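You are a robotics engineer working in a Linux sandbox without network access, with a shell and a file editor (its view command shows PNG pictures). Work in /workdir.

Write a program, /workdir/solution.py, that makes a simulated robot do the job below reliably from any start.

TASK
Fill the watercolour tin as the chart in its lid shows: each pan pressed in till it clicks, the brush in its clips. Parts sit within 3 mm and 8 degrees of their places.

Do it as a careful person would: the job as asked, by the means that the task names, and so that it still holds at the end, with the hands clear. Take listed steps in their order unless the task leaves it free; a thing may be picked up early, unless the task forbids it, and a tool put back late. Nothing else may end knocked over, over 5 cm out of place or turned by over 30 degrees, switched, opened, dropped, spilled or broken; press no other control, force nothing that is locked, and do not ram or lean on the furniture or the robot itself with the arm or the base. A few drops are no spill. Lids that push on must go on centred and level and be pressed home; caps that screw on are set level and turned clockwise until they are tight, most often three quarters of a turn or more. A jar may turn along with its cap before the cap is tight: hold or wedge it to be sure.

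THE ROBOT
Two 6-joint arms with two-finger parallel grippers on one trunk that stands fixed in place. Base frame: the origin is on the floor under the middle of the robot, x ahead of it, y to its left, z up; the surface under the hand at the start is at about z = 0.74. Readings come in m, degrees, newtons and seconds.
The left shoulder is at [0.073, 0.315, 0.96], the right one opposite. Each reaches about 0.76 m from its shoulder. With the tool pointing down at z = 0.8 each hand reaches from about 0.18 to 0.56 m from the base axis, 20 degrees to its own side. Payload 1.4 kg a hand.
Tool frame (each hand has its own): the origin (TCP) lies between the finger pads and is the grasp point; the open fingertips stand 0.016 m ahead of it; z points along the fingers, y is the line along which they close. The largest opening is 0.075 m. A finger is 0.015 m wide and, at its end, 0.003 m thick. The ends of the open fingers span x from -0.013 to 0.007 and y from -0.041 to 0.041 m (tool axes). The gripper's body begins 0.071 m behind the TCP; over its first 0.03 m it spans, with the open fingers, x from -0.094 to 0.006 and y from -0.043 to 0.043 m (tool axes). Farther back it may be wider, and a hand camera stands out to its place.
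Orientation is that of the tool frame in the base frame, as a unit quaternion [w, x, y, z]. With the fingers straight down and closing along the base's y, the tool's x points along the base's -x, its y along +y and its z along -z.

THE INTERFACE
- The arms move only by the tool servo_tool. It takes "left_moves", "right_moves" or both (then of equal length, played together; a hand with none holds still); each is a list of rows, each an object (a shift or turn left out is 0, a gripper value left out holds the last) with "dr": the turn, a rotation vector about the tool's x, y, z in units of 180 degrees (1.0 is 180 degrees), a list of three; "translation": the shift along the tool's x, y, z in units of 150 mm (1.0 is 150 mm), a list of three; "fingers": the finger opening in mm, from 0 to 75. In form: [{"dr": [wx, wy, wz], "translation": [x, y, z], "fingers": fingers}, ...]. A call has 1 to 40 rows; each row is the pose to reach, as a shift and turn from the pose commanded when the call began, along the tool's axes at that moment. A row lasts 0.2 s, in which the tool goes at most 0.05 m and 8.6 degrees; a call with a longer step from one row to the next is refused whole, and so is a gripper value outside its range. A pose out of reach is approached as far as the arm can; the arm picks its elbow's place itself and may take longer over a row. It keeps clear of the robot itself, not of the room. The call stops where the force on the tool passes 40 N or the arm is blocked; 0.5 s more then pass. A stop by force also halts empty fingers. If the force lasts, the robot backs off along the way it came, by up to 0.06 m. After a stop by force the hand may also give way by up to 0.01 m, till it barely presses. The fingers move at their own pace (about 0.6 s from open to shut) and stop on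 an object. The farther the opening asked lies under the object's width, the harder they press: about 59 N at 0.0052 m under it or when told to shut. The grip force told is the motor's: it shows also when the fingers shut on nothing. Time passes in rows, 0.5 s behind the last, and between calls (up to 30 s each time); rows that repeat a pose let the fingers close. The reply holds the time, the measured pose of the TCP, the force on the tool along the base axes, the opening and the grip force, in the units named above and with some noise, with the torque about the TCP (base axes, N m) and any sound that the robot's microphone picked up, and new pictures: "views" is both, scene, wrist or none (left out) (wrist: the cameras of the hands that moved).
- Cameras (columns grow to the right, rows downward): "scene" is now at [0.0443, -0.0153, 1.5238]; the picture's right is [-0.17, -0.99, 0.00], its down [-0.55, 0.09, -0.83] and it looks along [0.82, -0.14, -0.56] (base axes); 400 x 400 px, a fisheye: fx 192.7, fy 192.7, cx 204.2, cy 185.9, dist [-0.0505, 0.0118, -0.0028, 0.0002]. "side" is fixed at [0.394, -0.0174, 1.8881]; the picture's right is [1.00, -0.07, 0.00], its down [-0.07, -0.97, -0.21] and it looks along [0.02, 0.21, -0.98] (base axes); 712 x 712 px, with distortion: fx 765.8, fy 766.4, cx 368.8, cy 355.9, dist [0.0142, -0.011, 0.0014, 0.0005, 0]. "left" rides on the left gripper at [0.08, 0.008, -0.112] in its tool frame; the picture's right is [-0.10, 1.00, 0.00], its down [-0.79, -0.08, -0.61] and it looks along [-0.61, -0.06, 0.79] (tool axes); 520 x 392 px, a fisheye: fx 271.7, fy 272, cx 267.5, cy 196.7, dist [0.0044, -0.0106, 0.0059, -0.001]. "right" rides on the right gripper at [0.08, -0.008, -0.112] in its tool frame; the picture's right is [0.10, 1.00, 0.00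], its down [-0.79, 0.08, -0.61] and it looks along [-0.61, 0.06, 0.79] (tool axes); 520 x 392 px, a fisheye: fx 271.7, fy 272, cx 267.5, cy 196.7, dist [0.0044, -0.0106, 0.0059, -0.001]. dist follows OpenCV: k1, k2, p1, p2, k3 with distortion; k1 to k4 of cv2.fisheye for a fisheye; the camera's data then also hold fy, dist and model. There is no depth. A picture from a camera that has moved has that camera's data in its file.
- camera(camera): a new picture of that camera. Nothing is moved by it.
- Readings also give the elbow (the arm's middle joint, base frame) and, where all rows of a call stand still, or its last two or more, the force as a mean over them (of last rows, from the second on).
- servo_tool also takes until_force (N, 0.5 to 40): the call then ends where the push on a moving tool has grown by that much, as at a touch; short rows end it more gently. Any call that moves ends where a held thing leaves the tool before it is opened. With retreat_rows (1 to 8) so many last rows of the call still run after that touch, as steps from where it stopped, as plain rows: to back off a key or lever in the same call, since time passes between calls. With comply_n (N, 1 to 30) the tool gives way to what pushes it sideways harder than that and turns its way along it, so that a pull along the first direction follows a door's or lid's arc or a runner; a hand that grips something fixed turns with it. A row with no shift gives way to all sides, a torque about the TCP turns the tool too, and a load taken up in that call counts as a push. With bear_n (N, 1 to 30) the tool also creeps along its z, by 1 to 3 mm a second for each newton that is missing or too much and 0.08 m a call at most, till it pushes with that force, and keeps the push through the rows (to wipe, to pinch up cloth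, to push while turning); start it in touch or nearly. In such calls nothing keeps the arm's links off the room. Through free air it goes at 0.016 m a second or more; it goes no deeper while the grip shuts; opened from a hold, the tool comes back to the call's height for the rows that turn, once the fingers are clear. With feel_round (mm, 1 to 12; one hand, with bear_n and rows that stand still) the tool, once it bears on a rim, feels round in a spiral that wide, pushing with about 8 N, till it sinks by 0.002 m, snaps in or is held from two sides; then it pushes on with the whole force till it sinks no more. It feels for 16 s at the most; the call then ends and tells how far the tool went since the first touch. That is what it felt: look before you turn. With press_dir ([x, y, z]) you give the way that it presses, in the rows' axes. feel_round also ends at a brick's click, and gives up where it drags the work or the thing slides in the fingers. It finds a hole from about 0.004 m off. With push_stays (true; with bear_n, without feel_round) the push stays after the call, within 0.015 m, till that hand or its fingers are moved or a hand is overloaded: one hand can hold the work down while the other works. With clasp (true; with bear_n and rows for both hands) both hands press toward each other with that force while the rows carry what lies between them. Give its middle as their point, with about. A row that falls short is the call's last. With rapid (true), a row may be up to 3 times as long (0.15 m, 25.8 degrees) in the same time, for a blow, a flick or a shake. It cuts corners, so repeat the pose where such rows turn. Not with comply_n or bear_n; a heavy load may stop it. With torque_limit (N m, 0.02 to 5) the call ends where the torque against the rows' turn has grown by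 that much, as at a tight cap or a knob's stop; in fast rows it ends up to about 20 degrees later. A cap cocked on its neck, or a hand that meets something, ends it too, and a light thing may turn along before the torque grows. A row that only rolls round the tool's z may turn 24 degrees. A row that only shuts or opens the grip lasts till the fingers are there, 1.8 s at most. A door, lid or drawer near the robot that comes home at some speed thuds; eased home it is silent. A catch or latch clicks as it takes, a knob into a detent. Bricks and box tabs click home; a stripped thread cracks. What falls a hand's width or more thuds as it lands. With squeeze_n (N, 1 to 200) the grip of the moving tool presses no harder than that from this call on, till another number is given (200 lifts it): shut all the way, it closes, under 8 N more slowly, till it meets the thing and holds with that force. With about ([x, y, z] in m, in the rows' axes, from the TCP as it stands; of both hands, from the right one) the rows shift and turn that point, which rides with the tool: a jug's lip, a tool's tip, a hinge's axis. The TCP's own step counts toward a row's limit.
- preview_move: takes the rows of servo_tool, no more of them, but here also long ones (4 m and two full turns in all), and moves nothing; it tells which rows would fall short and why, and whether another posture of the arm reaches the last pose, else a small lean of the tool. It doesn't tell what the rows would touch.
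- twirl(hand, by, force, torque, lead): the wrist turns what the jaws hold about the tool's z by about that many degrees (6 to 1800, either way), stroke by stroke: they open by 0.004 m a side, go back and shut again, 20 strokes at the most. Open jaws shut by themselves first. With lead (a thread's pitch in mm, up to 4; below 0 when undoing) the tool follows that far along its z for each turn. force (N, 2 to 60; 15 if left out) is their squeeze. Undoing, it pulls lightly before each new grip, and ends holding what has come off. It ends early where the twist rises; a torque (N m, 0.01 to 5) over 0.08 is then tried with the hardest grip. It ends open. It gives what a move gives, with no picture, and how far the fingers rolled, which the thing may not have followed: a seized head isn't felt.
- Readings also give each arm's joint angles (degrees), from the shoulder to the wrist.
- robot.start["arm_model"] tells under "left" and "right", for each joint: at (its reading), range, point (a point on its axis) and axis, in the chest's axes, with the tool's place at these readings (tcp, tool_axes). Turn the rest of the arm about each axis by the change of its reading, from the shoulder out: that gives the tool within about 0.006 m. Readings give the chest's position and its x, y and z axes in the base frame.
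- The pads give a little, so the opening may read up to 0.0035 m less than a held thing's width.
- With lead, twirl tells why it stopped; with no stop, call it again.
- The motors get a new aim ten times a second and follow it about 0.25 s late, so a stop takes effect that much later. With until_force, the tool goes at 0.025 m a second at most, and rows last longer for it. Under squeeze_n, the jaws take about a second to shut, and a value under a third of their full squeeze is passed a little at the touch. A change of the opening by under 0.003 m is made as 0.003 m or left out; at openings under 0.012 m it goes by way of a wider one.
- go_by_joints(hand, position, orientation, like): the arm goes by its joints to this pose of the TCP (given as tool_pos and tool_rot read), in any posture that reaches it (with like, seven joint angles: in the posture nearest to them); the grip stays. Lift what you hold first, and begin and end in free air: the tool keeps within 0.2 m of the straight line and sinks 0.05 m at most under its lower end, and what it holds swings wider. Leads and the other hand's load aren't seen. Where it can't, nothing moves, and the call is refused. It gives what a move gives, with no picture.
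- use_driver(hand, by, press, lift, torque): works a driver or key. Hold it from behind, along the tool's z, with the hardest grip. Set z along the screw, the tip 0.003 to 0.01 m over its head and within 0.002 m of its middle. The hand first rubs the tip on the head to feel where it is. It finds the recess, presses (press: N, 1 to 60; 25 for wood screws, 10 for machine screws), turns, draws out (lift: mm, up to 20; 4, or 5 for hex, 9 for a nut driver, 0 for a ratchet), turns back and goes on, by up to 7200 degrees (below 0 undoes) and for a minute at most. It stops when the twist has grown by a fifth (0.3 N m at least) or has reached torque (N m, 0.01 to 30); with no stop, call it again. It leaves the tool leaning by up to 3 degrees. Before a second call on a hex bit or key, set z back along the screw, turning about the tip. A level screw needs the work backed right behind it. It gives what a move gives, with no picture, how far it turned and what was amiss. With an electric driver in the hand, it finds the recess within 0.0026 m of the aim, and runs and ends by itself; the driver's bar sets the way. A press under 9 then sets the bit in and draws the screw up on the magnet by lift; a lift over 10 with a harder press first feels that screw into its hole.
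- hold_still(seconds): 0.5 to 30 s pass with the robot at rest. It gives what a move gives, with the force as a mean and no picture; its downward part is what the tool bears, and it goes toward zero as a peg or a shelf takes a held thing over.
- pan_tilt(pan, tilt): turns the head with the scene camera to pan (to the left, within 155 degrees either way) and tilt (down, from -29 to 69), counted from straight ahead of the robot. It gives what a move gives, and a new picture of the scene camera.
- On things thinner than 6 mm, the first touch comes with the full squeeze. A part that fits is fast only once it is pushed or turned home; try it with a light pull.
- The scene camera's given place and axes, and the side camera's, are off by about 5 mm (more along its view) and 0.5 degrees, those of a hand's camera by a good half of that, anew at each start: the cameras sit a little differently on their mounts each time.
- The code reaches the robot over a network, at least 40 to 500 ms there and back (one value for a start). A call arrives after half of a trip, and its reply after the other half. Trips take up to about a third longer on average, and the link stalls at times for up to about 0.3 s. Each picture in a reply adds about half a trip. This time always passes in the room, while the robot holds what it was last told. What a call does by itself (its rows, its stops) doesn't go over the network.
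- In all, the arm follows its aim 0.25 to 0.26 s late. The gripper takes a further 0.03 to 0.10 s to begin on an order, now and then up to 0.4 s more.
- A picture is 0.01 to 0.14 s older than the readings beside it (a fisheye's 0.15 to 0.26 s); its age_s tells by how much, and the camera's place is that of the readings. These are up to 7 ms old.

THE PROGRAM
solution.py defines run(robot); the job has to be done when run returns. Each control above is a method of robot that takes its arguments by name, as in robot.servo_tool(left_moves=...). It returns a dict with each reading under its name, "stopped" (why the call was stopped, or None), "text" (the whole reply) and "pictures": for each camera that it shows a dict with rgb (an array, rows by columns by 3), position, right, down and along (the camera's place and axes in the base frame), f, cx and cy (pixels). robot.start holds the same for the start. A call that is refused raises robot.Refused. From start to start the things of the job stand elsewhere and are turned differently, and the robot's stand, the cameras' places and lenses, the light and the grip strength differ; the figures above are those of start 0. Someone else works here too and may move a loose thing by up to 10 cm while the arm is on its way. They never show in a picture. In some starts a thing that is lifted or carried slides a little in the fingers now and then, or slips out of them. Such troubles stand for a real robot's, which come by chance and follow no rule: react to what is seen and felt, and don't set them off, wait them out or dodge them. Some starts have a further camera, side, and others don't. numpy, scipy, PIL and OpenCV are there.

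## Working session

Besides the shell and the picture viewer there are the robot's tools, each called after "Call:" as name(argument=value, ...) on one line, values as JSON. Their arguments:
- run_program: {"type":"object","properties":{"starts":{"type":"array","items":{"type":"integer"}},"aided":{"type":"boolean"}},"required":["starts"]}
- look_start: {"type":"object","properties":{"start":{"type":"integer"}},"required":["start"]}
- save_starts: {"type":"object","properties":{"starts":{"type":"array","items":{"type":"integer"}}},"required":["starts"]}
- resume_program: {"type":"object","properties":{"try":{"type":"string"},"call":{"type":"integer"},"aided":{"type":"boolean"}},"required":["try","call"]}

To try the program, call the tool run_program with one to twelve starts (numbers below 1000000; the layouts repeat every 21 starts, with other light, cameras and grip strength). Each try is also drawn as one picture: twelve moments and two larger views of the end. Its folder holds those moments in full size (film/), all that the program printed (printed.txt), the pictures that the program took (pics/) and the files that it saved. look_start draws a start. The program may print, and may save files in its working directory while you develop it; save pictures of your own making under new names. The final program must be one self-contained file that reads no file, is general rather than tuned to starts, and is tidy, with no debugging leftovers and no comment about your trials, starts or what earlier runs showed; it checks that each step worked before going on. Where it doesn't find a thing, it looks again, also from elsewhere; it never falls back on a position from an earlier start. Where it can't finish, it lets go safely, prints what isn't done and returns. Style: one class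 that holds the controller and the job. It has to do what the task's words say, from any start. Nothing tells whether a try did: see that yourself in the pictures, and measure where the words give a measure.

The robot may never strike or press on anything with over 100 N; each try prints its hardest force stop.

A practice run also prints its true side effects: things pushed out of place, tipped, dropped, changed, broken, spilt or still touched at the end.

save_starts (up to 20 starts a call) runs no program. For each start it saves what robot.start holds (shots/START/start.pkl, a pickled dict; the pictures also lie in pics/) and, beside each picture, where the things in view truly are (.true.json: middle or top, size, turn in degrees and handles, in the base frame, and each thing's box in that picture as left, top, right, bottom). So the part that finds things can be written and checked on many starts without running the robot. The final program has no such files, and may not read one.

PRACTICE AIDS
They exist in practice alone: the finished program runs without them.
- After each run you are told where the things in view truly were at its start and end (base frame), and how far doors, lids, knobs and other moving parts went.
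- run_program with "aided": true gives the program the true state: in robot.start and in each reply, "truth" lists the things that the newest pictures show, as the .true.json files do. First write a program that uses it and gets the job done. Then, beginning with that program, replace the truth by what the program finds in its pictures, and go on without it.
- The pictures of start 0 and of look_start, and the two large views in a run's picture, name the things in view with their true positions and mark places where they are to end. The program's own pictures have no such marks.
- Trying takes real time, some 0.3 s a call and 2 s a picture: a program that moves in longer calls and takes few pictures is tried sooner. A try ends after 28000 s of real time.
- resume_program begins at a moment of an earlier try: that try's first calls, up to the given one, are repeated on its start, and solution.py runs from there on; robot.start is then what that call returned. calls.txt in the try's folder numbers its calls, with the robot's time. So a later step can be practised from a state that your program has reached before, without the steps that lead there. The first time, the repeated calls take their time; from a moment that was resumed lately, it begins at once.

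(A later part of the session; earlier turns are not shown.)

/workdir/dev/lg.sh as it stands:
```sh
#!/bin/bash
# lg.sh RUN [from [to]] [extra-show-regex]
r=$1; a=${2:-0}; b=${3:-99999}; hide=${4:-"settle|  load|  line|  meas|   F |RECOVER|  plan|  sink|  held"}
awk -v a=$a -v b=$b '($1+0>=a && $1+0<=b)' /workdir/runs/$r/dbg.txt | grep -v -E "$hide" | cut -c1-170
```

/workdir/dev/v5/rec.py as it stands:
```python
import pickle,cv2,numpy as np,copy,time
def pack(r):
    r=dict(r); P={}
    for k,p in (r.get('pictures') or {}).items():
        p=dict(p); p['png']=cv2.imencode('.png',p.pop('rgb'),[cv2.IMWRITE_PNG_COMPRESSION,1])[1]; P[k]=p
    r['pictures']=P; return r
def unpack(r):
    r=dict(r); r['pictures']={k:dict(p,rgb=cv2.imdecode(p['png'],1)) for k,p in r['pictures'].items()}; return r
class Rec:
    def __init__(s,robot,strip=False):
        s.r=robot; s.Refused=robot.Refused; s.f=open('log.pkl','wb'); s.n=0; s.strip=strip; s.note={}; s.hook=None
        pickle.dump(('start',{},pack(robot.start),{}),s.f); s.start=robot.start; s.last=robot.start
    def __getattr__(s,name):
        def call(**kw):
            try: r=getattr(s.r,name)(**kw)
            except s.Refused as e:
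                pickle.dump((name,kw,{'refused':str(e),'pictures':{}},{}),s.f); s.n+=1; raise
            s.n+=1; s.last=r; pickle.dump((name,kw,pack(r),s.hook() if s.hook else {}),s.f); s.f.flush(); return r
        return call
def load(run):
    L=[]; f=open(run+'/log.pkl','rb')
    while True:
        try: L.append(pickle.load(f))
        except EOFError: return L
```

Call:
run_program(starts=[15,245,300,301,302,303,304,305,306,307,308,310], aided=true)

```text
start 15: the program ran to its end; ended at 1599 s after 523 calls; force stops 0; side effects: none; picture: runs/044_start15/film.png
truly, at the start (base frame, m): watercolour tin middle [0.51, 0.04, 0.746], turned -178.0 degrees; travel brush middle [0.426, -0.115, 0.762], turned -87.0 degrees; gamboge pan middle [0.562, 0.347, 0.754], turned -149.0 degrees; cadmium pan middle [0.579, -0.109, 0.749], turned 10.0 degrees; crimson pan middle [0.488, 0.303, 0.754], turned -105.0 degrees; mauve pan middle [0.467, -0.104, 0.754], turned -129.0 degrees; cobalt pan middle [0.405, 0.232, 0.746], turned -75.0 degrees; viridian pan middle [0.507, 0.356, 0.754], turned 79.0 degrees; umber pan middle [0.55, -0.157, 0.754], turned -37.0 degrees; lampblack pan middle [0.463, 0.35, 0.754], turned -90.0 degrees; brush board middle [0.488, -0.111, 0.751], turned -87.0 degrees; pan board middle [0.5, 0.3, 0.744], turned -90.0 degrees; rose pan middle [0.517, -0.09, 0.754], turned -87.0 degrees
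truly, at the end (base frame, m): watercolour tin middle [0.507, 0.036, 0.746], turned -179.0 degrees; travel brush middle [0.505, 0.067, 0.753], turned -179.0 degrees; gamboge pan middle [0.584, 0.03, 0.751], turned -178.0 degrees; cadmium pan middle [0.562, 0.029, 0.751], turned 1.0 degrees; crimson pan middle [0.54, 0.029, 0.751], turned -179.0 degrees; mauve pan middle [0.518, 0.029, 0.751], turned -179.0 degrees; cobalt pan middle [0.496, 0.028, 0.751], turned 1.0 degrees; viridian pan middle [0.474, 0.028, 0.751], turned 1.0 degrees; umber pan middle [0.452, 0.027, 0.751], turned 1.0 degrees; lampblack pan middle [0.43, 0.027, 0.751], turned -179.0 degrees; pan board middle [0.501, 0.301, 0.744], turned -90.0 degrees; turquoise pan middle [0.538, 0.251, 0.754], turned -90.0 degrees
truly, parts that move: watercolour tin lid turns from 0 (shut) to 112 (open) degrees: 112 at the start, 108.8 to 112 on the way, 108.9 at the end; paper table etching paper drawer slides from 0 (shut) to 381 (open) mm: 0 at the start, 0 to 0 on the way, 0 at the end
seated [0, 1, 2, 3, 4, 5, 6, 7, 8] tries [1 7 1 1 1 1 1 1 2]

start 245: the program ran to its end; ended at 1211 s after 477 calls; force stops 0; side effects: none; picture: runs/044_start245/film.png
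truly, at the start (base frame, m): watercolour tin middle [0.427, -0.123, 0.746], turned -88.0 degrees; travel brush middle [0.376, -0.32, 0.762], turned -90.0 degrees; gamboge pan middle [0.37, 0.146, 0.754], turned 161.0 degrees; cadmium pan middle [0.505, -0.26, 0.754], turned 99.0 degrees; crimson pan middle [0.449, 0.148, 0.754], turned 33.0 degrees; mauve pan middle [0.41, -0.276, 0.754], turned -162.0 degrees; cobalt pan middle [0.445, 0.037, 0.754], turned -157.0 degrees; viridian pan middle [0.498, 0.182, 0.754], turned -62.0 degrees; umber pan middle [0.419, -0.379, 0.754], turned 147.0 degrees; lampblack pan middle [0.394, 0.055, 0.754], turned 79.0 degrees; watercolour tin lid middle [0.498, -0.12, 0.795], turned to 112.0 degrees (shut 0.0, open 112.0); rose pan middle [0.468, -0.301, 0.754], turned -90.0 degrees; brush board middle [0.438, -0.32, 0.751], turned -90.0 degrees; turquoise pan middle [0.487, 0.063, 0.754], turned -85.0 degrees; pan board middle [0.446, 0.11, 0.744], turned -85.0 degrees
truly, at the end (base frame, m): watercolour tin middle [0.427, -0.124, 0.746], turned -88.0 degrees; travel brush middle [0.397, -0.126, 0.752], turned -88.0 degrees; gamboge pan middle [0.432, -0.047, 0.751], turned 92.0 degrees; cadmium pan middle [0.433, -0.069, 0.751], turned -88.0 degrees; crimson pan middle [0.434, -0.091, 0.751], turned -88.0 degrees; mauve pan middle [0.434, -0.113, 0.751], turned -88.0 degrees; cobalt pan middle [0.435, -0.135, 0.751], turned -88.0 degrees; viridian pan middle [0.436, -0.157, 0.751], turned -87.0 degrees; umber pan middle [0.437, -0.179, 0.751], turned 92.0 degrees; lampblack pan middle [0.438, -0.201, 0.751], turned 92.0 degrees; brush board middle [0.441, -0.316, 0.751], turned -90.0 degrees; rose pan middle [0.471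, -0.297, 0.754], turned -90.0 degrees
truly, parts that move: watercolour tin lid turns from 0 (shut) to 112 (open) degrees: 112 at the start, 112 to 112 on the way, 112 at the end
seated [0, 1, 2, 3, 4, 5, 6, 7, 8] tries [1 2 1 1 1 2 3 2 1]

start 300: the program ran to its end; ended at 1139 s after 442 calls; force stops 0; side effects: none; picture: runs/044_start300/film.png
truly, at the start (base frame, m): watercolour tin middle [0.426, 0.117, 0.746], turned -12.0 degrees; travel brush middle [0.426, -0.12, 0.762], turned -90.0 degrees; gamboge pan middle [0.406, 0.371, 0.746], turned -64.0 degrees; cadmium pan middle [0.533, -0.205, 0.751], turned 40.0 degrees; crimson pan middle [0.566, 0.298, 0.75], turned -165.0 degrees; mauve pan middle [0.475, -0.161, 0.754], turned 6.0 degrees; cobalt pan middle [0.441, 0.263, 0.754], turned -107.0 degrees; viridian pan middle [0.467, 0.22, 0.754], turned 78.0 degrees; umber pan middle [0.466, -0.063, 0.754], turned 73.0 degrees; lampblack pan middle [0.431, 0.334, 0.754], turned -75.0 degrees; watercolour tin lid middle [0.441, 0.186, 0.795], turned to 112.0 degrees (shut 0.0, open 112.0); pan board middle [0.48, 0.296, 0.744], turned -75.0 degrees; turquoise pan middle [0.529, 0.257, 0.754], turned -75.0 degrees; brush board middle [0.488, -0.12, 0.751], turned -90.0 degrees; rose pan middle [0.518, -0.101, 0.754], turned -90.0 degrees
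truly, at the end (base frame, m): watercolour tin middle [0.424, 0.12, 0.746], turned -12.0 degrees; travel brush middle [0.419, 0.09, 0.752], turned -12.0 degrees; gamboge pan middle [0.35, 0.143, 0.751], turned -11.0 degrees; cadmium pan middle [0.371, 0.139, 0.751], turned 168.0 degrees; crimson pan middle [0.393, 0.134, 0.751], turned 168.0 degrees; mauve pan middle [0.414, 0.13, 0.751], turned -12.0 degrees; cobalt pan middle [0.436, 0.126, 0.751], turned 169.0 degrees; viridian pan middle [0.458, 0.121, 0.751], turned -12.0 degrees; umber pan middle [0.479, 0.117, 0.751], turned -12.0 degrees; lampblack pan middle [0.501, 0.112, 0.751], turned 169.0 degrees; pan board middle [0.48, 0.296, 0.744], turned -75.0 degrees; watercolour tin lid middle [0.438, 0.189, 0.795], turned to 112.0 degrees (shut 0.0, open 112.0); turquoise pan middle [0.528, 0.257, 0.754], turned -75.0 degrees
truly, parts that move: watercolour tin lid turns from 0 (shut) to 112 (open) degrees: 112 at the start, 111.8 to 112 on the way, 112 at the end
seated [0, 1, 2, 3, 4, 5, 6, 7, 8] tries [1 2 2 1 2 1 1 1 1]

start 301: the program ran to its end; ended at 2196 s after 841 calls; force stops 0; side effects: none; picture: runs/044_start301/film.png
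truly, at the start (base frame, m): watercolour tin middle [0.52, 0.076, 0.746], turned 11.0 degrees; travel brush middle [0.476, -0.17, 0.762], turned -90.0 degrees; gamboge pan middle [0.448, 0.31, 0.746], turned -173.0 degrees; cadmium pan middle [0.522, -0.23, 0.754], turned 43.0 degrees; crimson pan middle [0.52, 0.335, 0.746], turned 89.0 degrees; mauve pan middle [0.622, -0.222, 0.751], turned -122.0 degrees; cobalt pan middle [0.558, 0.256, 0.754], turned -159.0 degrees; viridian pan middle [0.611, 0.255, 0.754], turned 132.0 degrees; umber pan middle [0.544, -0.096, 0.754], turned 47.0 degrees; lampblack pan middle [0.522, 0.202, 0.754], turned -108.0 degrees; watercolour tin lid middle [0.507, 0.146, 0.795], turned to 112.0 degrees (shut 0.0, open 112.0); pan board middle [0.538, 0.25, 0.744], turned -90.0 degrees; turquoise pan middle [0.575, 0.2, 0.754], turned -90.0 degrees; brush board middle [0.538, -0.17, 0.751], turned -90.0 degrees; rose pan middle [0.568, -0.151, 0.754], turned -90.0 degrees
truly, at the end (base frame, m): watercolour tin middle [0.52, 0.079, 0.746], turned 12.0 degrees; travel brush middle [0.528, 0.049, 0.753], turned 11.0 degrees; gamboge pan middle [0.443, 0.071, 0.751], turned -168.0 degrees; cadmium pan middle [0.464, 0.075, 0.751], turned 12.0 degrees; crimson pan middle [0.486, 0.08, 0.751], turned 12.0 degrees; mauve pan middle [0.507, 0.084, 0.751], turned 12.0 degrees; cobalt pan middle [0.529, 0.089, 0.751], turned -168.0 degrees; viridian pan middle [0.55, 0.093, 0.751], turned -168.0 degrees; umber pan middle [0.572, 0.098, 0.751], turned 12.0 degrees; lampblack pan middle [0.593, 0.102, 0.751], turned -168.0 degrees; pan board middle [0.538, 0.25, 0.744], turned -90.0 degrees
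truly, parts that move: watercolour tin lid turns from 0 (shut) to 112 (open) degrees: 112 at the start, 112 to 112 on the way, 112 at the end
seated [0, 1, 2, 3, 4, 5, 6, 7] tries [ 2  1  1  2  1  1  2  2 16]

start 302: the program ran to its end; ended at 1091 s after 432 calls; force stops 0; side effects: none; picture: runs/044_start302/film.png
truly, at the start (base frame, m): watercolour tin middle [0.425, -0.067, 0.746], turned 71.0 degrees; travel brush middle [0.426, -0.28, 0.762], turned -86.0 degrees; gamboge pan middle [0.47, 0.143, 0.754], turned 5.0 degrees; cadmium pan middle [0.473, -0.277, 0.754], turned -92.0 degrees; crimson pan middle [0.545, 0.145, 0.754], turned -154.0 degrees; mauve pan middle [0.569, -0.221, 0.746], turned -176.0 degrees; cobalt pan middle [0.42, 0.081, 0.754], turned 37.0 degrees; viridian pan middle [0.543, 0.202, 0.754], turned -136.0 degrees; umber pan middle [0.518, -0.326, 0.754], turned 4.0 degrees; lampblack pan middle [0.451, 0.2, 0.754], turned -90.0 degrees; watercolour tin lid middle [0.358, -0.044, 0.795], turned to 112.0 degrees (shut 0.0, open 112.0); brush board middle [0.488, -0.276, 0.751], turned -86.0 degrees; rose pan middle [0.516, -0.254, 0.754], turned -86.0 degrees; turquoise pan middle [0.525, 0.1, 0.754], turned -90.0 degrees; pan board middle [0.488, 0.15, 0.744], turned -90.0 degrees
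truly, at the end (base frame, m): watercolour tin middle [0.421, -0.066, 0.746], turned 71.0 degrees; travel brush middle [0.449, -0.078, 0.752], turned 71.0 degrees; gamboge pan middle [0.388, -0.137, 0.751], turned -109.0 degrees; cadmium pan middle [0.395, -0.116, 0.751], turned 71.0 degrees; crimson pan middle [0.402, -0.095, 0.751], turned 71.0 degrees; mauve pan middle [0.41, -0.074, 0.751], turned -109.0 degrees; cobalt pan middle [0.417, -0.053, 0.751], turned 71.0 degrees; viridian pan middle [0.424, -0.033, 0.751], turned 71.0 degrees; umber pan middle [0.431, -0.012, 0.751], turned 71.0 degrees; lampblack pan middle [0.438, 0.009, 0.751], turned -109.0 degrees; brush board middle [0.486, -0.276, 0.751], turned -85.0 degrees; rose pan middle [0.513, -0.255, 0.754], turned -85.0 degrees
truly, parts that move: watercolour tin lid turns from 0 (shut) to 112 (open) degrees: 112 at the start, 112 to 112 on the way, 112 at the end
seated [0, 1, 2, 3, 4, 5, 6, 7, 8] tries [1 1 1 1 1 4 1 1 1]

start 303: the program ran to its end; ended at 1041 s after 398 calls; force stops 0; side effects: none; picture: runs/044_start303/film.png
truly, at the start (base frame, m): watercolour tin middle [0.432, -0.07, 0.746], turned 96.0 degrees; travel brush middle [0.426, -0.27, 0.762], turned -90.0 degrees; gamboge pan middle [0.568, 0.153, 0.754], turned 151.0 degrees; cadmium pan middle [0.465, -0.254, 0.754], turned 84.0 degrees; crimson pan middle [0.527, 0.223, 0.746], turned -100.0 degrees; mauve pan middle [0.552, -0.332, 0.754], turned 33.0 degrees; cobalt pan middle [0.42, 0.073, 0.752], turned -15.0 degrees; viridian pan middle [0.536, 0.186, 0.754], turned -99.0 degrees; umber pan middle [0.493, -0.311, 0.754], turned -21.0 degrees; lampblack pan middle [0.469, 0.16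, 0.754], turned -170.0 degrees; pan board middle [0.492, 0.143, 0.744], turned -99.0 degrees; turquoise pan middle [0.52, 0.087, 0.754], turned -99.0 degrees; watercolour tin lid middle [0.362, -0.078, 0.795], turned to 112.0 degrees (shut 0.0, open 112.0); brush board middle [0.488, -0.27, 0.751], turned -90.0 degrees; rose pan middle [0.518, -0.251, 0.754], turned -90.0 degrees; etching paper middle [0.77, 0.09, 0.85], its own corners [[0.695, -0.005, 0.85], [0.845, -0.005, 0.85], [0.845, 0.185, 0.85], [0.695, 0.185, 0.85]], 100% lying open
truly, at the end (base frame, m): watercolour tin middle [0.428, -0.07, 0.746], turned 96.0 degrees; travel brush middle [0.458, -0.067, 0.752], turned 96.0 degrees; gamboge pan middle [0.428, -0.147, 0.751], turned 95.0 degrees; cadmium pan middle [0.426, -0.125, 0.751], turned -84.0 degrees; crimson pan middle [0.424, -0.103, 0.751], turned 95.0 degrees; mauve pan middle [0.422, -0.082, 0.751], turned 96.0 degrees; cobalt pan middle [0.419, -0.06, 0.751], turned -84.0 degrees; viridian pan middle [0.417, -0.038, 0.751], turned -85.0 degrees; umber pan middle [0.415, -0.016, 0.751], turned 96.0 degrees; lampblack pan middle [0.413, 0.006, 0.751], turned 96.0 degrees; brush board middle [0.488, -0.27, 0.751], turned -90.0 degrees; rose pan middle [0.518, -0.251, 0.754], turned -90.0 degrees; watercolour tin lid middle [0.358, -0.077, 0.795], turned to 112.0 degrees (shut 0.0, open 112.0)
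truly, parts that move: watercolour tin lid turns from 0 (shut) to 112 (open) degrees: 112 at the start, 111.8 to 112 on the way, 112 at the end
seated [0, 1, 2, 3, 4, 5, 6, 7, 8] tries [3 1 1 1 2 1 1 1 1]

start 304: the program ran to its end; ended at 1164 s after 457 calls; force stops 0; side effects: none; picture: runs/044_start304/film.png
truly, at the start (base frame, m): watercolour tin middle [0.383, -0.083, 0.746], turned 22.0 degrees; travel brush middle [0.376, -0.32, 0.762], turned -90.0 degrees; gamboge pan middle [0.383, 0.096, 0.754], turned 73.0 degrees; cadmium pan middle [0.419, -0.249, 0.754], turned -87.0 degrees; crimson pan middle [0.504, 0.102, 0.754], turned -45.0 degrees; mauve pan middle [0.505, -0.376, 0.754], turned 97.0 degrees; cobalt pan middle [0.401, 0.05, 0.754], turned -90.0 degrees; viridian pan middle [0.448, 0.185, 0.75], turned 110.0 degrees; umber pan middle [0.5, -0.248, 0.754], turned 53.0 degrees; lampblack pan middle [0.436, 0.13, 0.754], turned 8.0 degrees; watercolour tin lid middle [0.356, -0.018, 0.795], turned to 112.0 degrees (shut 0.0, open 112.0); pan board middle [0.438, 0.1, 0.744], turned -90.0 degrees; rose pan middle [0.468, -0.301, 0.754], turned -90.0 degrees; brush board middle [0.438, -0.32, 0.751], turned -90.0 degrees; turquoise pan middle [0.475, 0.05, 0.754], turned -90.0 degrees; etching paper middle [0.72, 0.04, 0.85], its own corners [[0.645, -0.055, 0.85], [0.795, -0.055, 0.85], [0.795, 0.135, 0.85], [0.645, 0.135, 0.85]], 100% lying open
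truly, at the end (base frame, m): watercolour tin middle [0.378, -0.08, 0.746], turned 22.0 degrees; travel brush middle [0.387, -0.109, 0.752], turned 22.0 degrees; gamboge pan middle [0.304, -0.101, 0.751], turned 22.0 degrees; cadmium pan middle [0.324, -0.093, 0.751], turned -158.0 degrees; crimson pan middle [0.345, -0.085, 0.751], turned 22.0 degrees; mauve pan middle [0.365, -0.077, 0.751], turned -158.0 degrees; cobalt pan middle [0.386, -0.069, 0.751], turned -158.0 degrees; viridian pan middle [0.406, -0.061, 0.751], turned -158.0 degrees; umber pan middle [0.427, -0.053, 0.751], turned 21.0 degrees; lampblack pan middle [0.447, -0.045, 0.751], turned 21.0 degrees; brush board middle [0.438, -0.32, 0.751], turned -90.0 degrees; rose pan middle [0.468, -0.301, 0.754], turned -90.0 degrees
truly, parts that move: watercolour tin lid turns from 0 (shut) to 112 (open) degrees: 112 at the start, 112 to 112 on the way, 112 at the end
seated [0, 1, 2, 3, 4, 5, 6, 7, 8] tries [1 1 1 1 4 2 1 1 1]

start 305: the program ran to its end; ended at 3145 s after 1164 calls; force stops 0; side effects: none; picture: runs/044_start305/film.png
truly, at the start (base frame, m): watercolour tin middle [0.477, 0.053, 0.746], turned -13.0 degrees; travel brush middle [0.426, -0.17, 0.762], turned -90.0 degrees; gamboge pan middle [0.553, 0.334, 0.751], turned 8.0 degrees; cadmium pan middle [0.474, -0.253, 0.751], turned -55.0 degrees; crimson pan middle [0.549, 0.263, 0.754], turned -81.0 degrees; mauve pan middle [0.508, -0.106, 0.754], turned -104.0 degrees; cobalt pan middle [0.475, 0.218, 0.754], turned 69.0 degrees; viridian pan middle [0.509, 0.334, 0.751], turned -66.0 degrees; umber pan middle [0.566, -0.231, 0.753], turned -70.0 degrees; lampblack pan middle [0.462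, 0.313, 0.754], turned -70.0 degrees; brush board middle [0.488, -0.17, 0.751], turned -90.0 degrees; rose pan middle [0.518, -0.151, 0.754], turned -90.0 degrees; pan board middle [0.488, 0.25, 0.744], turned -90.0 degrees
truly, at the end (base frame, m): watercolour tin middle [0.479, 0.052, 0.746], turned -13.0 degrees; travel brush middle [0.426, -0.17, 0.762], turned -90.0 degrees; gamboge pan middle [0.406, 0.077, 0.751], turned -13.0 degrees; cadmium pan middle [0.428, 0.072, 0.751], turned 167.0 degrees; crimson pan middle [0.449, 0.067, 0.751], turned 167.0 degrees; mauve pan middle [0.471, 0.062, 0.751], turned 167.0 degrees; cobalt pan middle [0.492, 0.057, 0.751], turned -13.0 degrees; viridian pan middle [0.535, 0.047, 0.751], turned -12.0 degrees; umber pan middle [0.538, 0.045, 0.763], turned -13.0 degrees; lampblack pan middle [0.556, 0.042, 0.751], turned -14.0 degrees; pan board middle [0.488, 0.25, 0.744], turned -90.0 degrees; turquoise pan middle [0.525, 0.2, 0.754], turned -90.0 degrees
truly, parts that move: watercolour tin lid turns from 0 (shut) to 112 (open) degrees: 112 at the start, 111.7 to 112 on the way, 112 at the end; paper table etching paper drawer slides from 0 (shut) to 381 (open) mm: 0 at the start, 0 to 0 on the way, 0 at the end
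seated [0, 1, 2, 3, 4, 7] tries [2 2 4 1 2 3 8 3 0]

start 306: the program ran to its end; ended at 1200 s after 500 calls; force stops 0; side effects: none; picture: runs/044_start306/film.png
truly, at the start (base frame, m): watercolour tin middle [0.41, -0.072, 0.746], turned -28.0 degrees; travel brush middle [0.378, -0.288, 0.762], turned -81.0 degrees; gamboge pan middle [0.389, 0.144, 0.754], turned 18.0 degrees; cadmium pan middle [0.459, -0.216, 0.754], turned -80.0 degrees; crimson pan middle [0.448, 0.225, 0.754], turned -57.0 degrees; mauve pan middle [0.49, -0.316, 0.754], turned -131.0 degrees; cobalt pan middle [0.386, 0.079, 0.754], turned -78.0 degrees; viridian pan middle [0.521, 0.23, 0.746], turned 26.0 degrees; umber pan middle [0.416, -0.253, 0.754], turned 9.0 degrees; lampblack pan middle [0.357, 0.235, 0.75], turned -70.0 degrees; watercolour tin lid middle [0.443, -0.01, 0.795], turned to 112.0 degrees (shut 0.0, open 112.0); rose pan middle [0.466, -0.254, 0.754], turned -80.0 degrees; brush board middle [0.439, -0.278, 0.751], turned -80.0 degrees; turquoise pan middle [0.474, 0.105, 0.754], turned -89.0 degrees; pan board middle [0.436, 0.155, 0.744], turned -89.0 degrees
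truly, at the end (base frame, m): watercolour tin middle [0.407, -0.071, 0.746], turned -28.0 degrees; travel brush middle [0.391, -0.097, 0.752], turned -28.0 degrees; gamboge pan middle [0.343, -0.028, 0.751], turned -28.0 degrees; cadmium pan middle [0.363, -0.038, 0.751], turned 152.0 degrees; crimson pan middle [0.382, -0.049, 0.751], turned -28.0 degrees; mauve pan middle [0.402, -0.059, 0.751], turned 151.0 degrees; cobalt pan middle [0.265, 0.101, 0.746], turned -62.0 degrees; viridian pan middle [0.44, -0.08, 0.751], turned -29.0 degrees; umber pan middle [0.46, -0.091, 0.751], turned -28.0 degrees; lampblack pan middle [0.479, -0.101, 0.751], turned -28.0 degrees; brush board middle [0.439, -0.278, 0.751], turned -80.0 degrees; rose pan middle [0.465, -0.254, 0.754], turned -80.0 degrees; pan board middle [0.434, 0.154, 0.744], turned -88.0 degrees
truly, parts that move: watercolour tin lid turns from 0 (shut) to 112 (open) degrees: 112 at the start, 112 to 112 on the way, 112 at the end
seated [0, 1, 2, 3, 5, 6, 7, 8] tries [ 1  1  1  1 16  4  1  2  1]

start 307: the program ran to its end; ended at 1510 s after 529 calls; force stops 0; side effects: none; picture: runs/044_start307/film.png
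truly, at the start (base frame, m): watercolour tin middle [0.498, -0.006, 0.746], turned 43.0 degrees; travel brush middle [0.426, -0.22, 0.762], turned -90.0 degrees; gamboge pan middle [0.394, 0.139, 0.749], turned 160.0 degrees; cadmium pan middle [0.465, -0.288, 0.754], turned 172.0 degrees; crimson pan middle [0.45, 0.25, 0.754], turned 149.0 degrees; mauve pan middle [0.473, -0.149, 0.754], turned 54.0 degrees; cobalt pan middle [0.464, 0.201, 0.754], turned 57.0 degrees; viridian pan middle [0.577, 0.241, 0.749], turned 10.0 degrees; umber pan middle [0.508, -0.313, 0.749], turned -83.0 degrees; lampblack pan middle [0.402, 0.26, 0.751], turned -70.0 degrees; watercolour tin lid middle [0.45, 0.046, 0.795], turned to 112.0 degrees (shut 0.0, open 112.0); brush board middle [0.488, -0.22, 0.751], turned -90.0 degrees; rose pan middle [0.518, -0.201, 0.754], turned -90.0 degrees; pan board middle [0.488, 0.2, 0.744], turned -90.0 degrees; turquoise pan middle [0.525, 0.15, 0.754], turned -90.0 degrees
truly, at the end (base frame, m): watercolour tin middle [0.496, -0.004, 0.746], turned 44.0 degrees; travel brush middle [0.517, -0.025, 0.752], turned 44.0 degrees; gamboge pan middle [0.435, -0.052, 0.751], turned -136.0 degrees; cadmium pan middle [0.451, -0.036, 0.751], turned -136.0 degrees; crimson pan middle [0.467, -0.021, 0.751], turned 44.0 degrees; mauve pan middle [0.482, -0.006, 0.751], turned 45.0 degrees; cobalt pan middle [0.498, 0.01, 0.751], turned -135.0 degrees; viridian pan middle [0.514, 0.025, 0.751], turned -136.0 degrees; umber pan middle [0.53, 0.041, 0.751], turned 44.0 degrees; lampblack pan middle [0.545, 0.056, 0.751], turned -136.0 degrees; brush board middle [0.488, -0.22, 0.751], turned -90.0 degrees; pan board middle [0.488, 0.2, 0.744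], turned -90.0 degrees; rose pan middle [0.518, -0.201, 0.754], turned -90.0 degrees
truly, parts that move: watercolour tin lid turns from 0 (shut) to 112 (open) degrees: 112 at the start, 112 to 112 on the way, 112 at the end
seated [0, 1, 2, 3, 4, 5, 6, 7, 8] tries [6 1 1 2 1 3 1 2 1]

start 308: the program ran to its end; ended at 949 s after 347 calls; force stops 0; side effects: none; picture: runs/044_start308/film.png
truly, at the start (base frame, m): watercolour tin middle [0.427, -0.123, 0.746], turned -88.0 degrees; travel brush middle [0.376, -0.32, 0.762], turned -90.0 degrees; gamboge pan middle [0.37, 0.146, 0.754], turned 161.0 degrees; cadmium pan middle [0.505, -0.26, 0.754], turned 99.0 degrees; crimson pan middle [0.449, 0.148, 0.754], turned 33.0 degrees; mauve pan middle [0.41, -0.276, 0.754], turned -162.0 degrees; cobalt pan middle [0.445, 0.037, 0.754], turned -157.0 degrees; viridian pan middle [0.498, 0.182, 0.754], turned -62.0 degrees; umber pan middle [0.419, -0.379, 0.754], turned 147.0 degrees; lampblack pan middle [0.394, 0.055, 0.754], turned 79.0 degrees; watercolour tin lid middle [0.498, -0.12, 0.795], turned to 112.0 degrees (shut 0.0, open 112.0); rose pan middle [0.468, -0.301, 0.754], turned -90.0 degrees; brush board middle [0.438, -0.32, 0.751], turned -90.0 degrees; pan board middle [0.446, 0.11, 0.744], turned -85.0 degrees; turquoise pan middle [0.487, 0.063, 0.754], turned -85.0 degrees; etching paper middle [0.72, 0.04, 0.85], its own corners [[0.645, -0.055, 0.85], [0.795, -0.055, 0.85], [0.795, 0.135, 0.85], [0.645, 0.135, 0.85]], 100% lying open
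truly, at the end (base frame, m): watercolour tin middle [0.427, -0.123, 0.746], turned -88.0 degrees; travel brush middle [0.396, -0.124, 0.752], turned -88.0 degrees; gamboge pan middle [0.432, -0.046, 0.751], turned 92.0 degrees; cadmium pan middle [0.433, -0.068, 0.751], turned -88.0 degrees; crimson pan middle [0.434, -0.09, 0.751], turned -88.0 degrees; mauve pan middle [0.434, -0.112, 0.751], turned -88.0 degrees; cobalt pan middle [0.435, -0.134, 0.751], turned -88.0 degrees; viridian pan middle [0.436, -0.155, 0.751], turned -88.0 degrees; umber pan middle [0.437, -0.177, 0.751], turned -88.0 degrees; lampblack pan middle [0.437, -0.199, 0.751], turned -88.0 degrees; brush board middle [0.438, -0.32, 0.751], turned -90.0 degrees; rose pan middle [0.468, -0.301, 0.754], turned -90.0 degrees
truly, parts that move: watercolour tin lid turns from 0 (shut) to 112 (open) degrees: 112 at the start, 112 to 112 on the way, 112 at the end
seated [0, 1, 2, 3, 4, 5, 6, 7, 8] tries [1 1 1 1 1 2 1 1 1]

start 310: the program ran to its end; ended at 424 s after 256 calls; force stops 0; side effects: wc pan red is still touched; picture: runs/044_start310/film.png
truly, at the start (base frame, m): watercolour tin middle [0.512, 0.134, 0.746], turned 16.0 degrees; travel brush middle [0.426, -0.12, 0.762], turned -90.0 degrees; gamboge pan middle [0.43, 0.356, 0.754], turned 170.0 degrees; cadmium pan middle [0.57, -0.034, 0.75], turned -80.0 degrees; crimson pan middle [0.583, 0.373, 0.749], turned -3.0 degrees; mauve pan middle [0.504, -0.042, 0.753], turned -48.0 degrees; cobalt pan middle [0.449, 0.264, 0.754], turned 52.0 degrees; viridian pan middle [0.525, 0.35, 0.754], turned -90.0 degrees; umber pan middle [0.568, -0.148, 0.752], turned -81.0 degrees; lampblack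 pan middle [0.474, 0.373, 0.754], turned -67.0 degrees; brush board middle [0.488, -0.12, 0.751], turned -90.0 degrees; rose pan middle [0.518, -0.101, 0.754], turned -90.0 degrees; pan board middle [0.488, 0.3, 0.744], turned -90.0 degrees
truly, at the end (base frame, m): watercolour tin middle [0.512, 0.134, 0.746], turned 16.0 degrees; travel brush middle [0.426, -0.12, 0.762], turned -90.0 degrees; gamboge pan middle [0.436, 0.12, 0.751], turned -164.0 degrees; cadmium pan middle [0.57, -0.034, 0.75], turned -80.0 degrees; crimson pan middle [0.274, 0.301, 0.865], turned -8.0 degrees; mauve pan middle [0.504, -0.042, 0.753], turned -48.0 degrees; cobalt pan middle [0.449, 0.264, 0.754], turned 52.0 degrees; viridian pan middle [0.525, 0.35, 0.754], turned -90.0 degrees; umber pan middle [0.568, -0.148, 0.752], turned -81.0 degrees; lampblack pan middle [0.474, 0.373, 0.754], turned -67.0 degrees; pan board middle [0.488, 0.3, 0.744], turned -90.0 degrees; watercolour tin lid middle [0.493, 0.202, 0.795], turned to 112.0 degrees (shut 0.0, open 112.0); turquoise pan middle [0.525, 0.25, 0.754], turned -90.0 degrees
truly, parts that move: watercolour tin lid turns from 0 (shut) to 112 (open) degrees: 112 at the start, 112 to 112 on the way, 112 at the end; paper table etching paper drawer slides from 0 (shut) to 381 (open) mm: 0 at the start, 0 to 0 on the way, 0 at the end
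seated [0] tries [1 0 2 0 0 0 0 0 0]
```

```bash
cd /workdir; echo 310; dev/lg.sh 044_start310 52 9999 "settle|  line|   F |RECOVER|  sink" | cut -c1-150 | awk '{k=$0; sub(/^ *[0-9]+/,"",k); if(k!=p) print; p=k}' | head -50; echo 306; dev/lg.sh 044_start306 53 9999 "settle|  line|   F |RECOVER|  sink|  load|  meas|held" | grep -A60 -m1 "HANDLE cobalt" | cut -c1-150 | head -40
```

```text
310
 52   meas True err [-0.6  1.1 -0.2] tilt 0/0 misfit 0.078
 54   meas True err [-0.4  1.9 -0.2] tilt 0/0 misfit 0.068
 57   held [ 0.7 -0.  17.9] gap 0.0288 True
 57   plan left final 1.2 pitch 5 w 30 up 1.00 [-23.  47.  -3. -48.   3.  38.]
 60   load [ 1.3 -0.1 17.4] turn [-0.  -0.3  0. ] true [ 0.8 -0.4 17.7] tilt 5/5
 60   plan left final 1.2 pitch 5 w 30 up 1.00 [-23.  47.  -3. -48.   3.  38.]
 62   load [ 1.3 -0.  17.4] turn [-0.  -0.4  0. ] true [ 1.3 -0.1 18.3] tilt 0/1
 64   load [ 1.3 -0.  17.3] turn [-0.  -0.4  0. ] true [ 1.4 -0.4 17.5] tilt 2/1
 66   load [ 1.3 -0.  17.4] turn [-0.  -0.4  0. ] true [ 1.9 -0.3 18.4] tilt 1/1
 72    heard snap
 74   DONE gamboge pan true [ 0.1 -1.   0. ] yaw 0 tilt 0
 74 HANDLE crimson pan t=176 err [1.5 2.1 0.2] tilt 90/90
 77   plan left stop 19.3 pitch -14 w 12 up 0.00 [ 16.  30.  37. -63. -13.  72.]
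 79   meas True err [1.1 1.7 0.5] tilt 90/90 misfit 0.029
 83   meas True err [1.3 0.2 0.6] tilt 90/90 misfit 0.078
 87   held [-3.4  0.  15.5] gap 0.0109 False
 87   plan left stop 15.4 pitch -14 w 12 up 0.00 [ 16.  29.  37. -63. -13.  72.]
 90   load [-3.4  0.  15.5] turn [0. 0. 0.] true [-2.2 -0.1 14. ] tilt 91/90
 90   no tin False
 90   plan left stop 15.4 pitch -14 w 12 up 0.00 [ 16.  29.  37. -63. -13.  72.]
 98   no tin False
 98   review err [-1.1 -0.   0.1] tilt 90/90 False
 98   left crimson pan true [-84.9 197.   -2. ] yaw -15 tilt 90
 98 HANDLE crimson pan t=246 err [-1.1 -0.   0.1] tilt 90/90
100   plan left stop 10.0 pitch -34 w 30 up 0.82 [-30.  39.  35. -56.  28. -56.]
102   meas True err [-0.9  1.2  0.4] tilt 90/90 misfit 0.019
104   meas True err [-0.5  0.8  0.4] tilt 90/90 misfit 0.038
107   held [ 3.8  0.  16.5] gap 0.0288 False
107   plan left stop 7.9 pitch -34 w 30 up 0.82 [-30.  39.  35. -56.  28. -57.]
108 A step failed: the arm fell short of its pose
256 Not in place: orange pan, red pan, purple pan, blue pan, green pan, brown pan, black pan, brush
256 t=424 cpu 47
306
104 HANDLE cobalt pan t=259 err [ 1.8 -2.9 -7.9] tilt 0/0
107   plan left stop 9.4 pitch -15 w 19 up 1.00 [-29.  36.  26. -51. -14.  54.]
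115   plan left stop 5.4 pitch -15 w 19 up 1.00 [-29.  36.  26. -51. -14.  54.]
118   plan left stop 5.4 pitch -15 w 19 up 1.00 [-28.  37.  26. -51. -14.  54.]
125   review err [-1.5 -0.1  0.1] tilt 0/0 False
125   left cobalt pan true [-220.2   76.2   -5. ] yaw -34 tilt 0
125 HANDLE cobalt pan t=313 err [-1.5 -0.1  0.1] tilt 0/0
129   plan right final 1.3 pitch 5 w 30 up 1.00 [ 30.  48.  -5. -47.  -5. -60.]
130 A step failed: the arm fell short of its pose
132 HANDLE cobalt pan t=331 err [-1.5 -2.2 -0.2] tilt 0/0
134   plan right final 1.4 pitch 5 w 30 up 1.00 [ 30.  48.  -5. -47.  -5. -60.]
135 A step failed: the arm fell short of its pose
137 HANDLE cobalt pan t=340 err [-2.2 -1.3 -0.2] tilt 0/0
139   plan right final 1.4 pitch 5 w 30 up 1.00 [ 30.  48.  -5. -47.  -5. -60.]
140 A step failed: the arm fell short of its pose
142 HANDLE cadmium pan t=350 err [ 0.3  2.3 -4.3] tilt 17/0
144   plan right final 1.3 pitch 5 w 30 up 1.00 [ 38.  42.   5. -51.  -5. -68.]
151   plan right final 1.2 pitch 5 w 30 up 1.00 [ 38.  42.   6. -51.  -5. -68.]
154   plan right final 1.2 pitch 5 w 30 up 1.00 [ 38.  42.   6. -51.  -5. -68.]
166    heard snap
168   DONE cadmium pan true [-0.2 -0.5  0. ] yaw 0 tilt 0
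168 HANDLE mauve pan t=413 err [ 1.5 -0.4 -0.3] tilt 0/0
171   plan right final 1.3 pitch 5 w 30 up 1.00 [ 32.  46.  -1. -48.  -5. -62.]
181   plan right final 1.2 pitch 5 w 30 up 1.00 [ 32.  46.  -1. -48.  -5. -62.]
184   plan right final 1.2 pitch 5 w 30 up 1.00 [ 32.  46.  -1. -48.  -5. -62.]
198    heard snap
200   DONE mauve pan true [ 0.1 -0.7  0. ] yaw -1 tilt 0
200 HANDLE umber pan t=491 err [ 0.4 -0.6 -0.1] tilt 0/0
203   plan right final 1.3 pitch 5 w 30 up 1.00 [ 25.  53. -15. -42.  -5. -55.]
211   plan right final 1.3 pitch 5 w 30 up 1.00 [ 26.  53. -14. -43.  -5. -55.]
214   plan right final 1.3 pitch 5 w 30 up 1.00 [ 26.  53. -14. -43.  -5. -55.]
224    heard snap
226   DONE umber pan true [-0.2 -0.9  0. ] yaw 0 tilt 0
226 HANDLE viridian pan t=550 err [ 1.5  1.3 -0.5] tilt 0/0
231   plan left final 8.1 pitch 30 w 30 up 1.00 [-46.  55. -16. -65.   8.  13.]
240   plan left final 5.1 pitch 31 w 30 up 1.00 [-46.  55. -15. -66.   8.  13.]
243   plan left final 5.0 pitch 30 w 30 up 1.00 [-46.  55. -16. -66.   8.  13.]
281   review err [ 5.2 -4.2  0. ] tilt 0/19 True
281   left viridian pan true [-5.5 -0.7  2. ] yaw -1 tilt 19
281 HANDLE viridian pan t=679 err [ 5.2 -4.2  0. ] tilt 0/19
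```

```bash
cd /workdir/dev; python - <<'E'
import rec,numpy as np
from p4 import *
np.set_printoptions(suppress=True,linewidth=200,precision=3)
for run,ns in (('044_start310',[107,108,109,110,111,255,256]),('044_start306',[129,130,131,135])):
    L=rec.load('/workdir/runs/'+run)
    for n in ns:
        name,kw,r,h=L[n]
        if 'refused' in r: print(n,name,'REFUSED',r['refused'][:400]); continue
        hd=h['hand']; 
        print(run[-3:],n,name,hd,len(kw.get(hd+'_moves',[])),r[hd+'_tool_pos'],r[hd+'_joint angles'],r['stopped'],'|',[l for l in r['text'].split('\n') if ':' not in l[:22] or 'reach' in l or 'note' in l][:3])
E
cd ..; grep -c "A step failed" runs/044_start310/dbg.txt; sed -n '/^108/,$p' runs/044_start310/dbg.txt | head -8 | cut -c1-200; grep -h "A step failed" runs/044*/dbg.txt | sed 's/^ *[0-9]* //' | cut -c1-110 | sort | uniq -c | sort -rn | head -20
```

```text
310 107 servo_tool left 1 [0.3394, 0.2994, 0.7648] [0.1, 15.8, 0.0, 144.3, -1.7, 89.7, -0.8] None | ["left joints allow a turn about the tool's z of: [120.0, -120.0]"]
310 108 servo_tool left 6 [0.2825, 0.2998, 0.8853] [0.0, -20.9, 0.0, 144.1, 32.4, 89.7, -0.8] None | ["left hand out of reach, approached as far as the arm can: row 5 (row 5: the arm would meet the robot's body; short by 0.035 m and 0.0 degrees)", "left joints allow a turn about the tool's z of: [130.0, -130.0]"]
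310 109 servo_tool left 6 [0.2796, 0.2998, 0.8845] [0.0, -20.9, 0.0, 144.2, 33.2, 89.7, -0.8] None | ["left hand out of reach, approached as far as the arm can: row 2 (row 2: the arm would meet the robot's body; short by 0.011 m and 0.0 degrees)", "left joints allow a turn about the tool's z of: [130.0, -130.0]"]
310 110 servo_tool left 6 [0.2785, 0.2997, 0.8845] [0.0, -20.9, 0.0, 144.2, 33.3, 89.7, -0.8] None | ["left hand out of reach, approached as far as the arm can: row 2 (row 2: the arm would meet the robot's body; short by 0.013 m and 0.0 degrees)", "left joints allow a turn about the tool's z of: [130.0, -130.0]"]
310 111 servo_tool left 6 [0.2782, 0.2997, 0.8844] [0.0, -21.0, 0.0, 144.2, 33.4, 89.7, -0.8] None | ["left hand out of reach, approached as far as the arm can: row 2 (row 2: the arm would meet the robot's body; short by 0.013 m and 0.0 degrees)", "left joints allow a turn about the tool's z of: [130.0, -130.0]"]
310 255 servo_tool left 6 [0.272, 0.3012, 0.8815] [-0.2, -21.4, 0.0, 145.0, 34.0, 89.9, -0.8] None | ["left hand out of reach, approached as far as the arm can: row 2 (row 2: the arm would meet the robot's body; short by 0.014 m and 0.0 degrees)", "left joints allow a turn about the tool's z of: [130.0, -130.0]"]
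310 256 servo_tool left 6 [0.2723, 0.3013, 0.8815] [-0.2, -21.4, 0.0, 145.0, 34.0, 89.9, -0.8] None | ["left hand out of reach, approached as far as the arm can: row 2 (row 2: the arm would meet the robot's body; short by 0.014 m and 0.0 degrees)", "left joints allow a turn about the tool's z of: [130.0, -130.0]"]
306 129 servo_tool right 1 [0.2553, 0.1089, 0.8965] [68.6, 50.9, 0.0, 50.4, 77.0, 90.9, -43.1] None | ["right joints allow a turn about the tool's z of: [170.0, -70.0]"]
306 130 servo_tool right 11 [0.2553, 0.098, 0.8079] [66.7, 47.7, 0.0, 75.9, 51.9, 86.1, -49.5] None | ["right hand out of reach, approached as far as the arm can: row 10 (row 10: the arm would meet the robot's body; short by 0.007 m and 0.0 degrees)", "right joints allow a turn about the tool's z of: [170.0, -10.0]"]
306 131 servo_tool right 6 [0.2481, 0.0763, 0.8897] [66.4, 36.3, 0.0, 76.5, 61.8, 86.1, -49.9] None | ["right joints allow a turn about the tool's z of: [170.0, -60.0]"]
306 135 servo_tool right 11 [0.2482, 0.1025, 0.8193] [67.8, 46.2, 0.0, 75.9, 52.6, 86.0, -49.5] None | ["right hand out of reach, approached as far as the arm can: row 10 (row 10: the arm would meet the robot's body; short by 0.017 m and 0.0 degrees)", "right joints allow a turn about the tool's z of: [170.0, -20.0]"]
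149
108 A step failed: the arm fell short of its pose
108 RECOVER
109 A step failed: the arm fell short of its pose
109 RECOVER
110 A step failed: the arm fell short of its pose
110 RECOVER
111 A step failed: the arm fell short of its pose
111 RECOVER
    164 A step failed: the arm fell short of its pose
      7 A step failed: the thing is not where it was
      5 A step failed: the fingers do not hold the thing
      1 A step failed: the thing is not where it was, or has another colour
      1 A step failed: the place has gone out of reach
      1 A step failed: stopped in row 8 (left hand): the held thing left the tool; the commanded pose is now the measu
      1 A step failed: stopped in row 14 (left hand): the held thing left the tool; the commanded pose is now the meas
      1 A step failed: stopped in row 1 (left hand): the held thing left the tool; the commanded pose is now the measu
```

```bash
cd /workdir/dev; sed -n '/^# -.*the arm/,$p' p1.py; cd ..; grep -c "fell short" runs/0[34]*/dbg.txt | grep -v ":0"
```

```text
# ---------------------------------------------------------------- the arms

DOWN = frame(np.diag([-1, 1, -1]))
SHOULDER = {"left": (0.06, 0.3, 0), "right": (0.06, -0.3, 0)}
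JOINT_SIGN = {"left": np.array([-1, 1, 1, 1, 1, 1]), "right": np.array([1, 1, 1, 1, -1, -1])}
JOINT_ZERO = np.array([0, 0, 90, 90, 90, 0])
JOINT_LOW = np.array([-100, -88, -64, -178, -88, -118]) * DEG
JOINT_HIGH = np.array([100, 118, 85, -2, 88, 118]) * DEG
STIFFNESS = np.array([80, 80, 80, 10, 10, 10])
PLAY = np.array([0.2, 0.05, 0.03, 0.13, 0.15, 0.09]) * DEG
DEAD_BAND = np.array([0.4, 1.3, 0.8, 1.0, 0.8, 0.8]) * DEG
RUN_UP = np.array([0, 0, 0, -0.8, 0.7, 0.7]) * DEG
FINEST_STEP = np.array([0.3, 0.2, 1, 0.09, 0.12, 0.3]) * DEG
HIP, UPPER_ARM, FOREARM, WRIST_DROP = 0.02, 0.264, (0.245, 0, 0.06), 0.074
WRIST_TO_TOOL = (0.044, 0, 0.1664)
STRAIGHT_ELBOW = -np.arctan2(FOREARM[0], FOREARM[2])
FINGERTIP = np.array([(0.0065, 0, 0.016), (-0.004, 0, 0.016)])


def forward(base, q):
    """Tool pose(s) for joint angles q."""
    T = base @ spin(2, q[..., 0]) @ shift((HIP, 0, 0)) @ spin(1, q[..., 1]) @ shift((0, 0, UPPER_ARM))
    T = T @ spin(1, q[..., 2]) @ shift(FOREARM) @ spin(1, q[..., 3]) @ shift((0, 0, -WRIST_DROP))
    return T @ spin(0, q[..., 4]) @ spin(2, q[..., 5]) @ DOWN @ shift(WRIST_TO_TOOL)


def backward(base, T):
    """Joint angles for tool pose(s) T; out of reach, the elbow lies beyond its limit."""
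    wrist = inverse(base) @ T @ shift(np.negative(WRIST_TO_TOOL)) @ DOWN
    x, y, z = np.moveaxis(place(wrist), -1, 0)
    swing = np.arctan2(y, x)
    M = spin(2, -swing) @ wrist
    lean = np.arctan2(M[..., 0, 2], M[..., 2, 2])
    out, z = np.hypot(x, y) - HIP + WRIST_DROP * np.sin(lean), z + WRIST_DROP * np.cos(lean)
    fore = np.hypot(FOREARM[0], FOREARM[2])
    bend = np.arccos(np.clip((out ** 2 + z ** 2 - UPPER_ARM ** 2 - fore ** 2) / (2 * UPPER_ARM * fore), -1, 1))
    lift = np.arctan2(out, z) - np.arctan2(fore * np.sin(bend), UPPER_ARM + fore * np.cos(bend))
    elbow = bend + STRAIGHT_ELBOW
    return np.stack([swing, lift, elbow, lean - lift - elbow, -np.arcsin(np.clip(M[..., 1, 2], -1, 1)),
                     np.arctan2(M[..., 1, 0], M[..., 1, 1])], -1)


def stretched(q, distance):
    """Joint angles that move the wrist this much farther from the shoulder."""
    half = (q[..., 2] - STRAIGHT_ELBOW) / 2
    change = np.arccos(np.minimum(np.cos(half) + distance / (2 * UPPER_ARM), 1)) - half
    return q + change[..., None] * (0, -0.98, 2, -1.02, 0, 0)


def shortfall(q, offset):
    """How much of an offset of the arm's base the wrist loses as the elbow nears full stretch."""
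    half = (q[..., 2] - STRAIGHT_ELBOW) / 2
    along = np.sin(q[..., 1] + half) * (offset[..., 0] * np.cos(q[..., 0]) + offset[..., 1] * np.sin(q[..., 0]))
    return along ** 2 * np.cos(half) / (3.5 * UPPER_ARM * np.sin(half) ** 2 + 0.002)


def leeway(q):
    """How far joint angles stay from their limits."""
    return np.minimum(q - JOINT_LOW, JOINT_HIGH - q).min(-1)


def rise(q, height):
    """Joint angles that lift the hand almost straight up, by turning the shoulder against the wrist."""
    wrist = 1j * UPPER_ARM * np.exp(-1j * q[..., 1]) + complex(*FOREARM[::2]) * np.exp(-1j * (q[..., 1] + q[..., 2]))
    angle = np.arcsin(np.clip((wrist.imag + height) / np.abs(wrist), -0.9, 0.9)) - np.angle(wrist)
    return np.clip(q + angle[..., None] * (0, -1, 0, 1, 0, 0), JOINT_LOW + 3 * DEG, JOINT_HIGH - 3 * DEG)


def usual_lag(q):
    """How far each joint's aim lies from the joint while it turns backwards (first row) and forwards."""
    reach = norm(place(forward(np.eye(4), q))[:2])
    return (np.outer((-1, 1), (0.6, 0.9 + 2.1 * reach, 0.85, 1.35, 1.3, 1.0)) - (0, 0.35, 0.3, 0, 0, 0)) * DEG


def jacobian(base, q):
    """How the tool point moves with each joint."""
    points = place(forward(base, q[..., None, :] + np.vstack([np.zeros(6), 1e-5 * np.eye(6)])))
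    return np.swapaxes(points[..., 1:, :] - points[..., :1, :], -1, -2) / 1e-5


def hand_balls(gap):
    """The hand as balls in the tool frame: centres and radii."""
    balls = []
    for z in (0.016, 0.011, 0.004, -0.005, -0.016, -0.03, -0.045, -0.06):
        thick = np.interp(-z, (-0.016, 0.01, 0.05), (0.0025, 0.0065, 0.02))
        back = z - 0.02
        for x in np.linspace(back + thick / 2, 0.0065 - thick / 2, 3 if z > 0.01 else 5):
            balls += [(x, side * (gap + thick) / 2, z - thick / 2, thick / 2 + 0.0004) for side in (-1, 1)]
    for z in np.arange(-0.058, 0, 0.006):
        outer = gap / 2 + np.interp(-z, (-0.016, 0.011, 0.04, 0.065), (0.0029, 0.0077, 0.0195, 0.008)) - 0.002
        balls += [(x, side * outer, z, 0.002) for x in (z - 0.019, 0.005) for side in (-1, 1)]
    balls += [(-0.097, y, -0.066, 0.01) for y in (-0.033, -0.011, 0.011, 0.033)]
    balls += [(x, y, -0.088, 0.019) for x in (-0.078, -0.055, -0.032, -0.009) for y in (-0.03, 0, 0.03)]
    balls += [(-0.044, 0, -0.125, 0.052), (-0.044, 0, -0.19, 0.06), (0.02, 0, -0.125, 0.012),
              (0.05, 0, -0.125, 0.012), (0.087, 0, -0.121, 0.024)]
    return np.array(balls)


def clearance(poses, balls, boxes):
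    """The distance from each ball, carried at each pose, to the nearest of the boxes (pose, half size)."""
    centres = apply(poses, balls[:, :3])
    least = np.full(centres.shape[:-1], np.inf)
    for pose, half in boxes:
        outside = np.abs(apply(inverse(pose), centres)) - half
        least = np.minimum(least, norm(np.maximum(outside, 0)))
    return least - balls[:, 3]


def pinches(yaws, pitches, depth):
    """Tool poses that pinch a thing at its middle from above, the fingertips reaching down to z = depth."""
    yaw, pitch = grid(yaws, pitches).T * DEG
    tools = spin(2, yaw) @ DOWN @ spin(1, -pitch) @ shift(np.outer(np.sin(pitch).clip(-0.3, 0.6), (-0.008, 0, 0)) - (-0.0005, 0, 0.0135))
    tips = apply(tools, FINGERTIP)[..., 2].min(1)
    return shift(np.outer(depth - tips, UP)) @ tools


def pokes(yaws, pitches, height):
    """Tool poses that put the lowest part of the fingertips on a thing's middle, at z = height."""
    yaw, pitch = grid(yaws, pitches).T * DEG
    tips = np.outer(np.clip(pitch / (10 * DEG), -1, 1), (0.005, 0, 0)) + (0.001, 0, 0.016)
    return shift(height * UP) @ spin(2, yaw) @ DOWN @ spin(1, -pitch) @ shift(-tips)


LID = shift((0, 0.046, 0.013)) @ spin(0, 68 * DEG)


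def tin_boxes(tin, lid):
    """The tin's tray and lid as boxes, the lid this far from wide open."""
    return [(tin @ shift((0, 0, 0.0065)), np.array([0.103, 0.0465, 0.0065])),
            (tin @ LID @ spin(0, lid) @ shift((0, 0.047, -0.004)), np.array([0.103, 0.047, 0.005]))]
runs/034_start47/dbg.txt:2
runs/034_start57/dbg.txt:1
runs/044_start306/dbg.txt:15
runs/044_start310/dbg.txt:149
```

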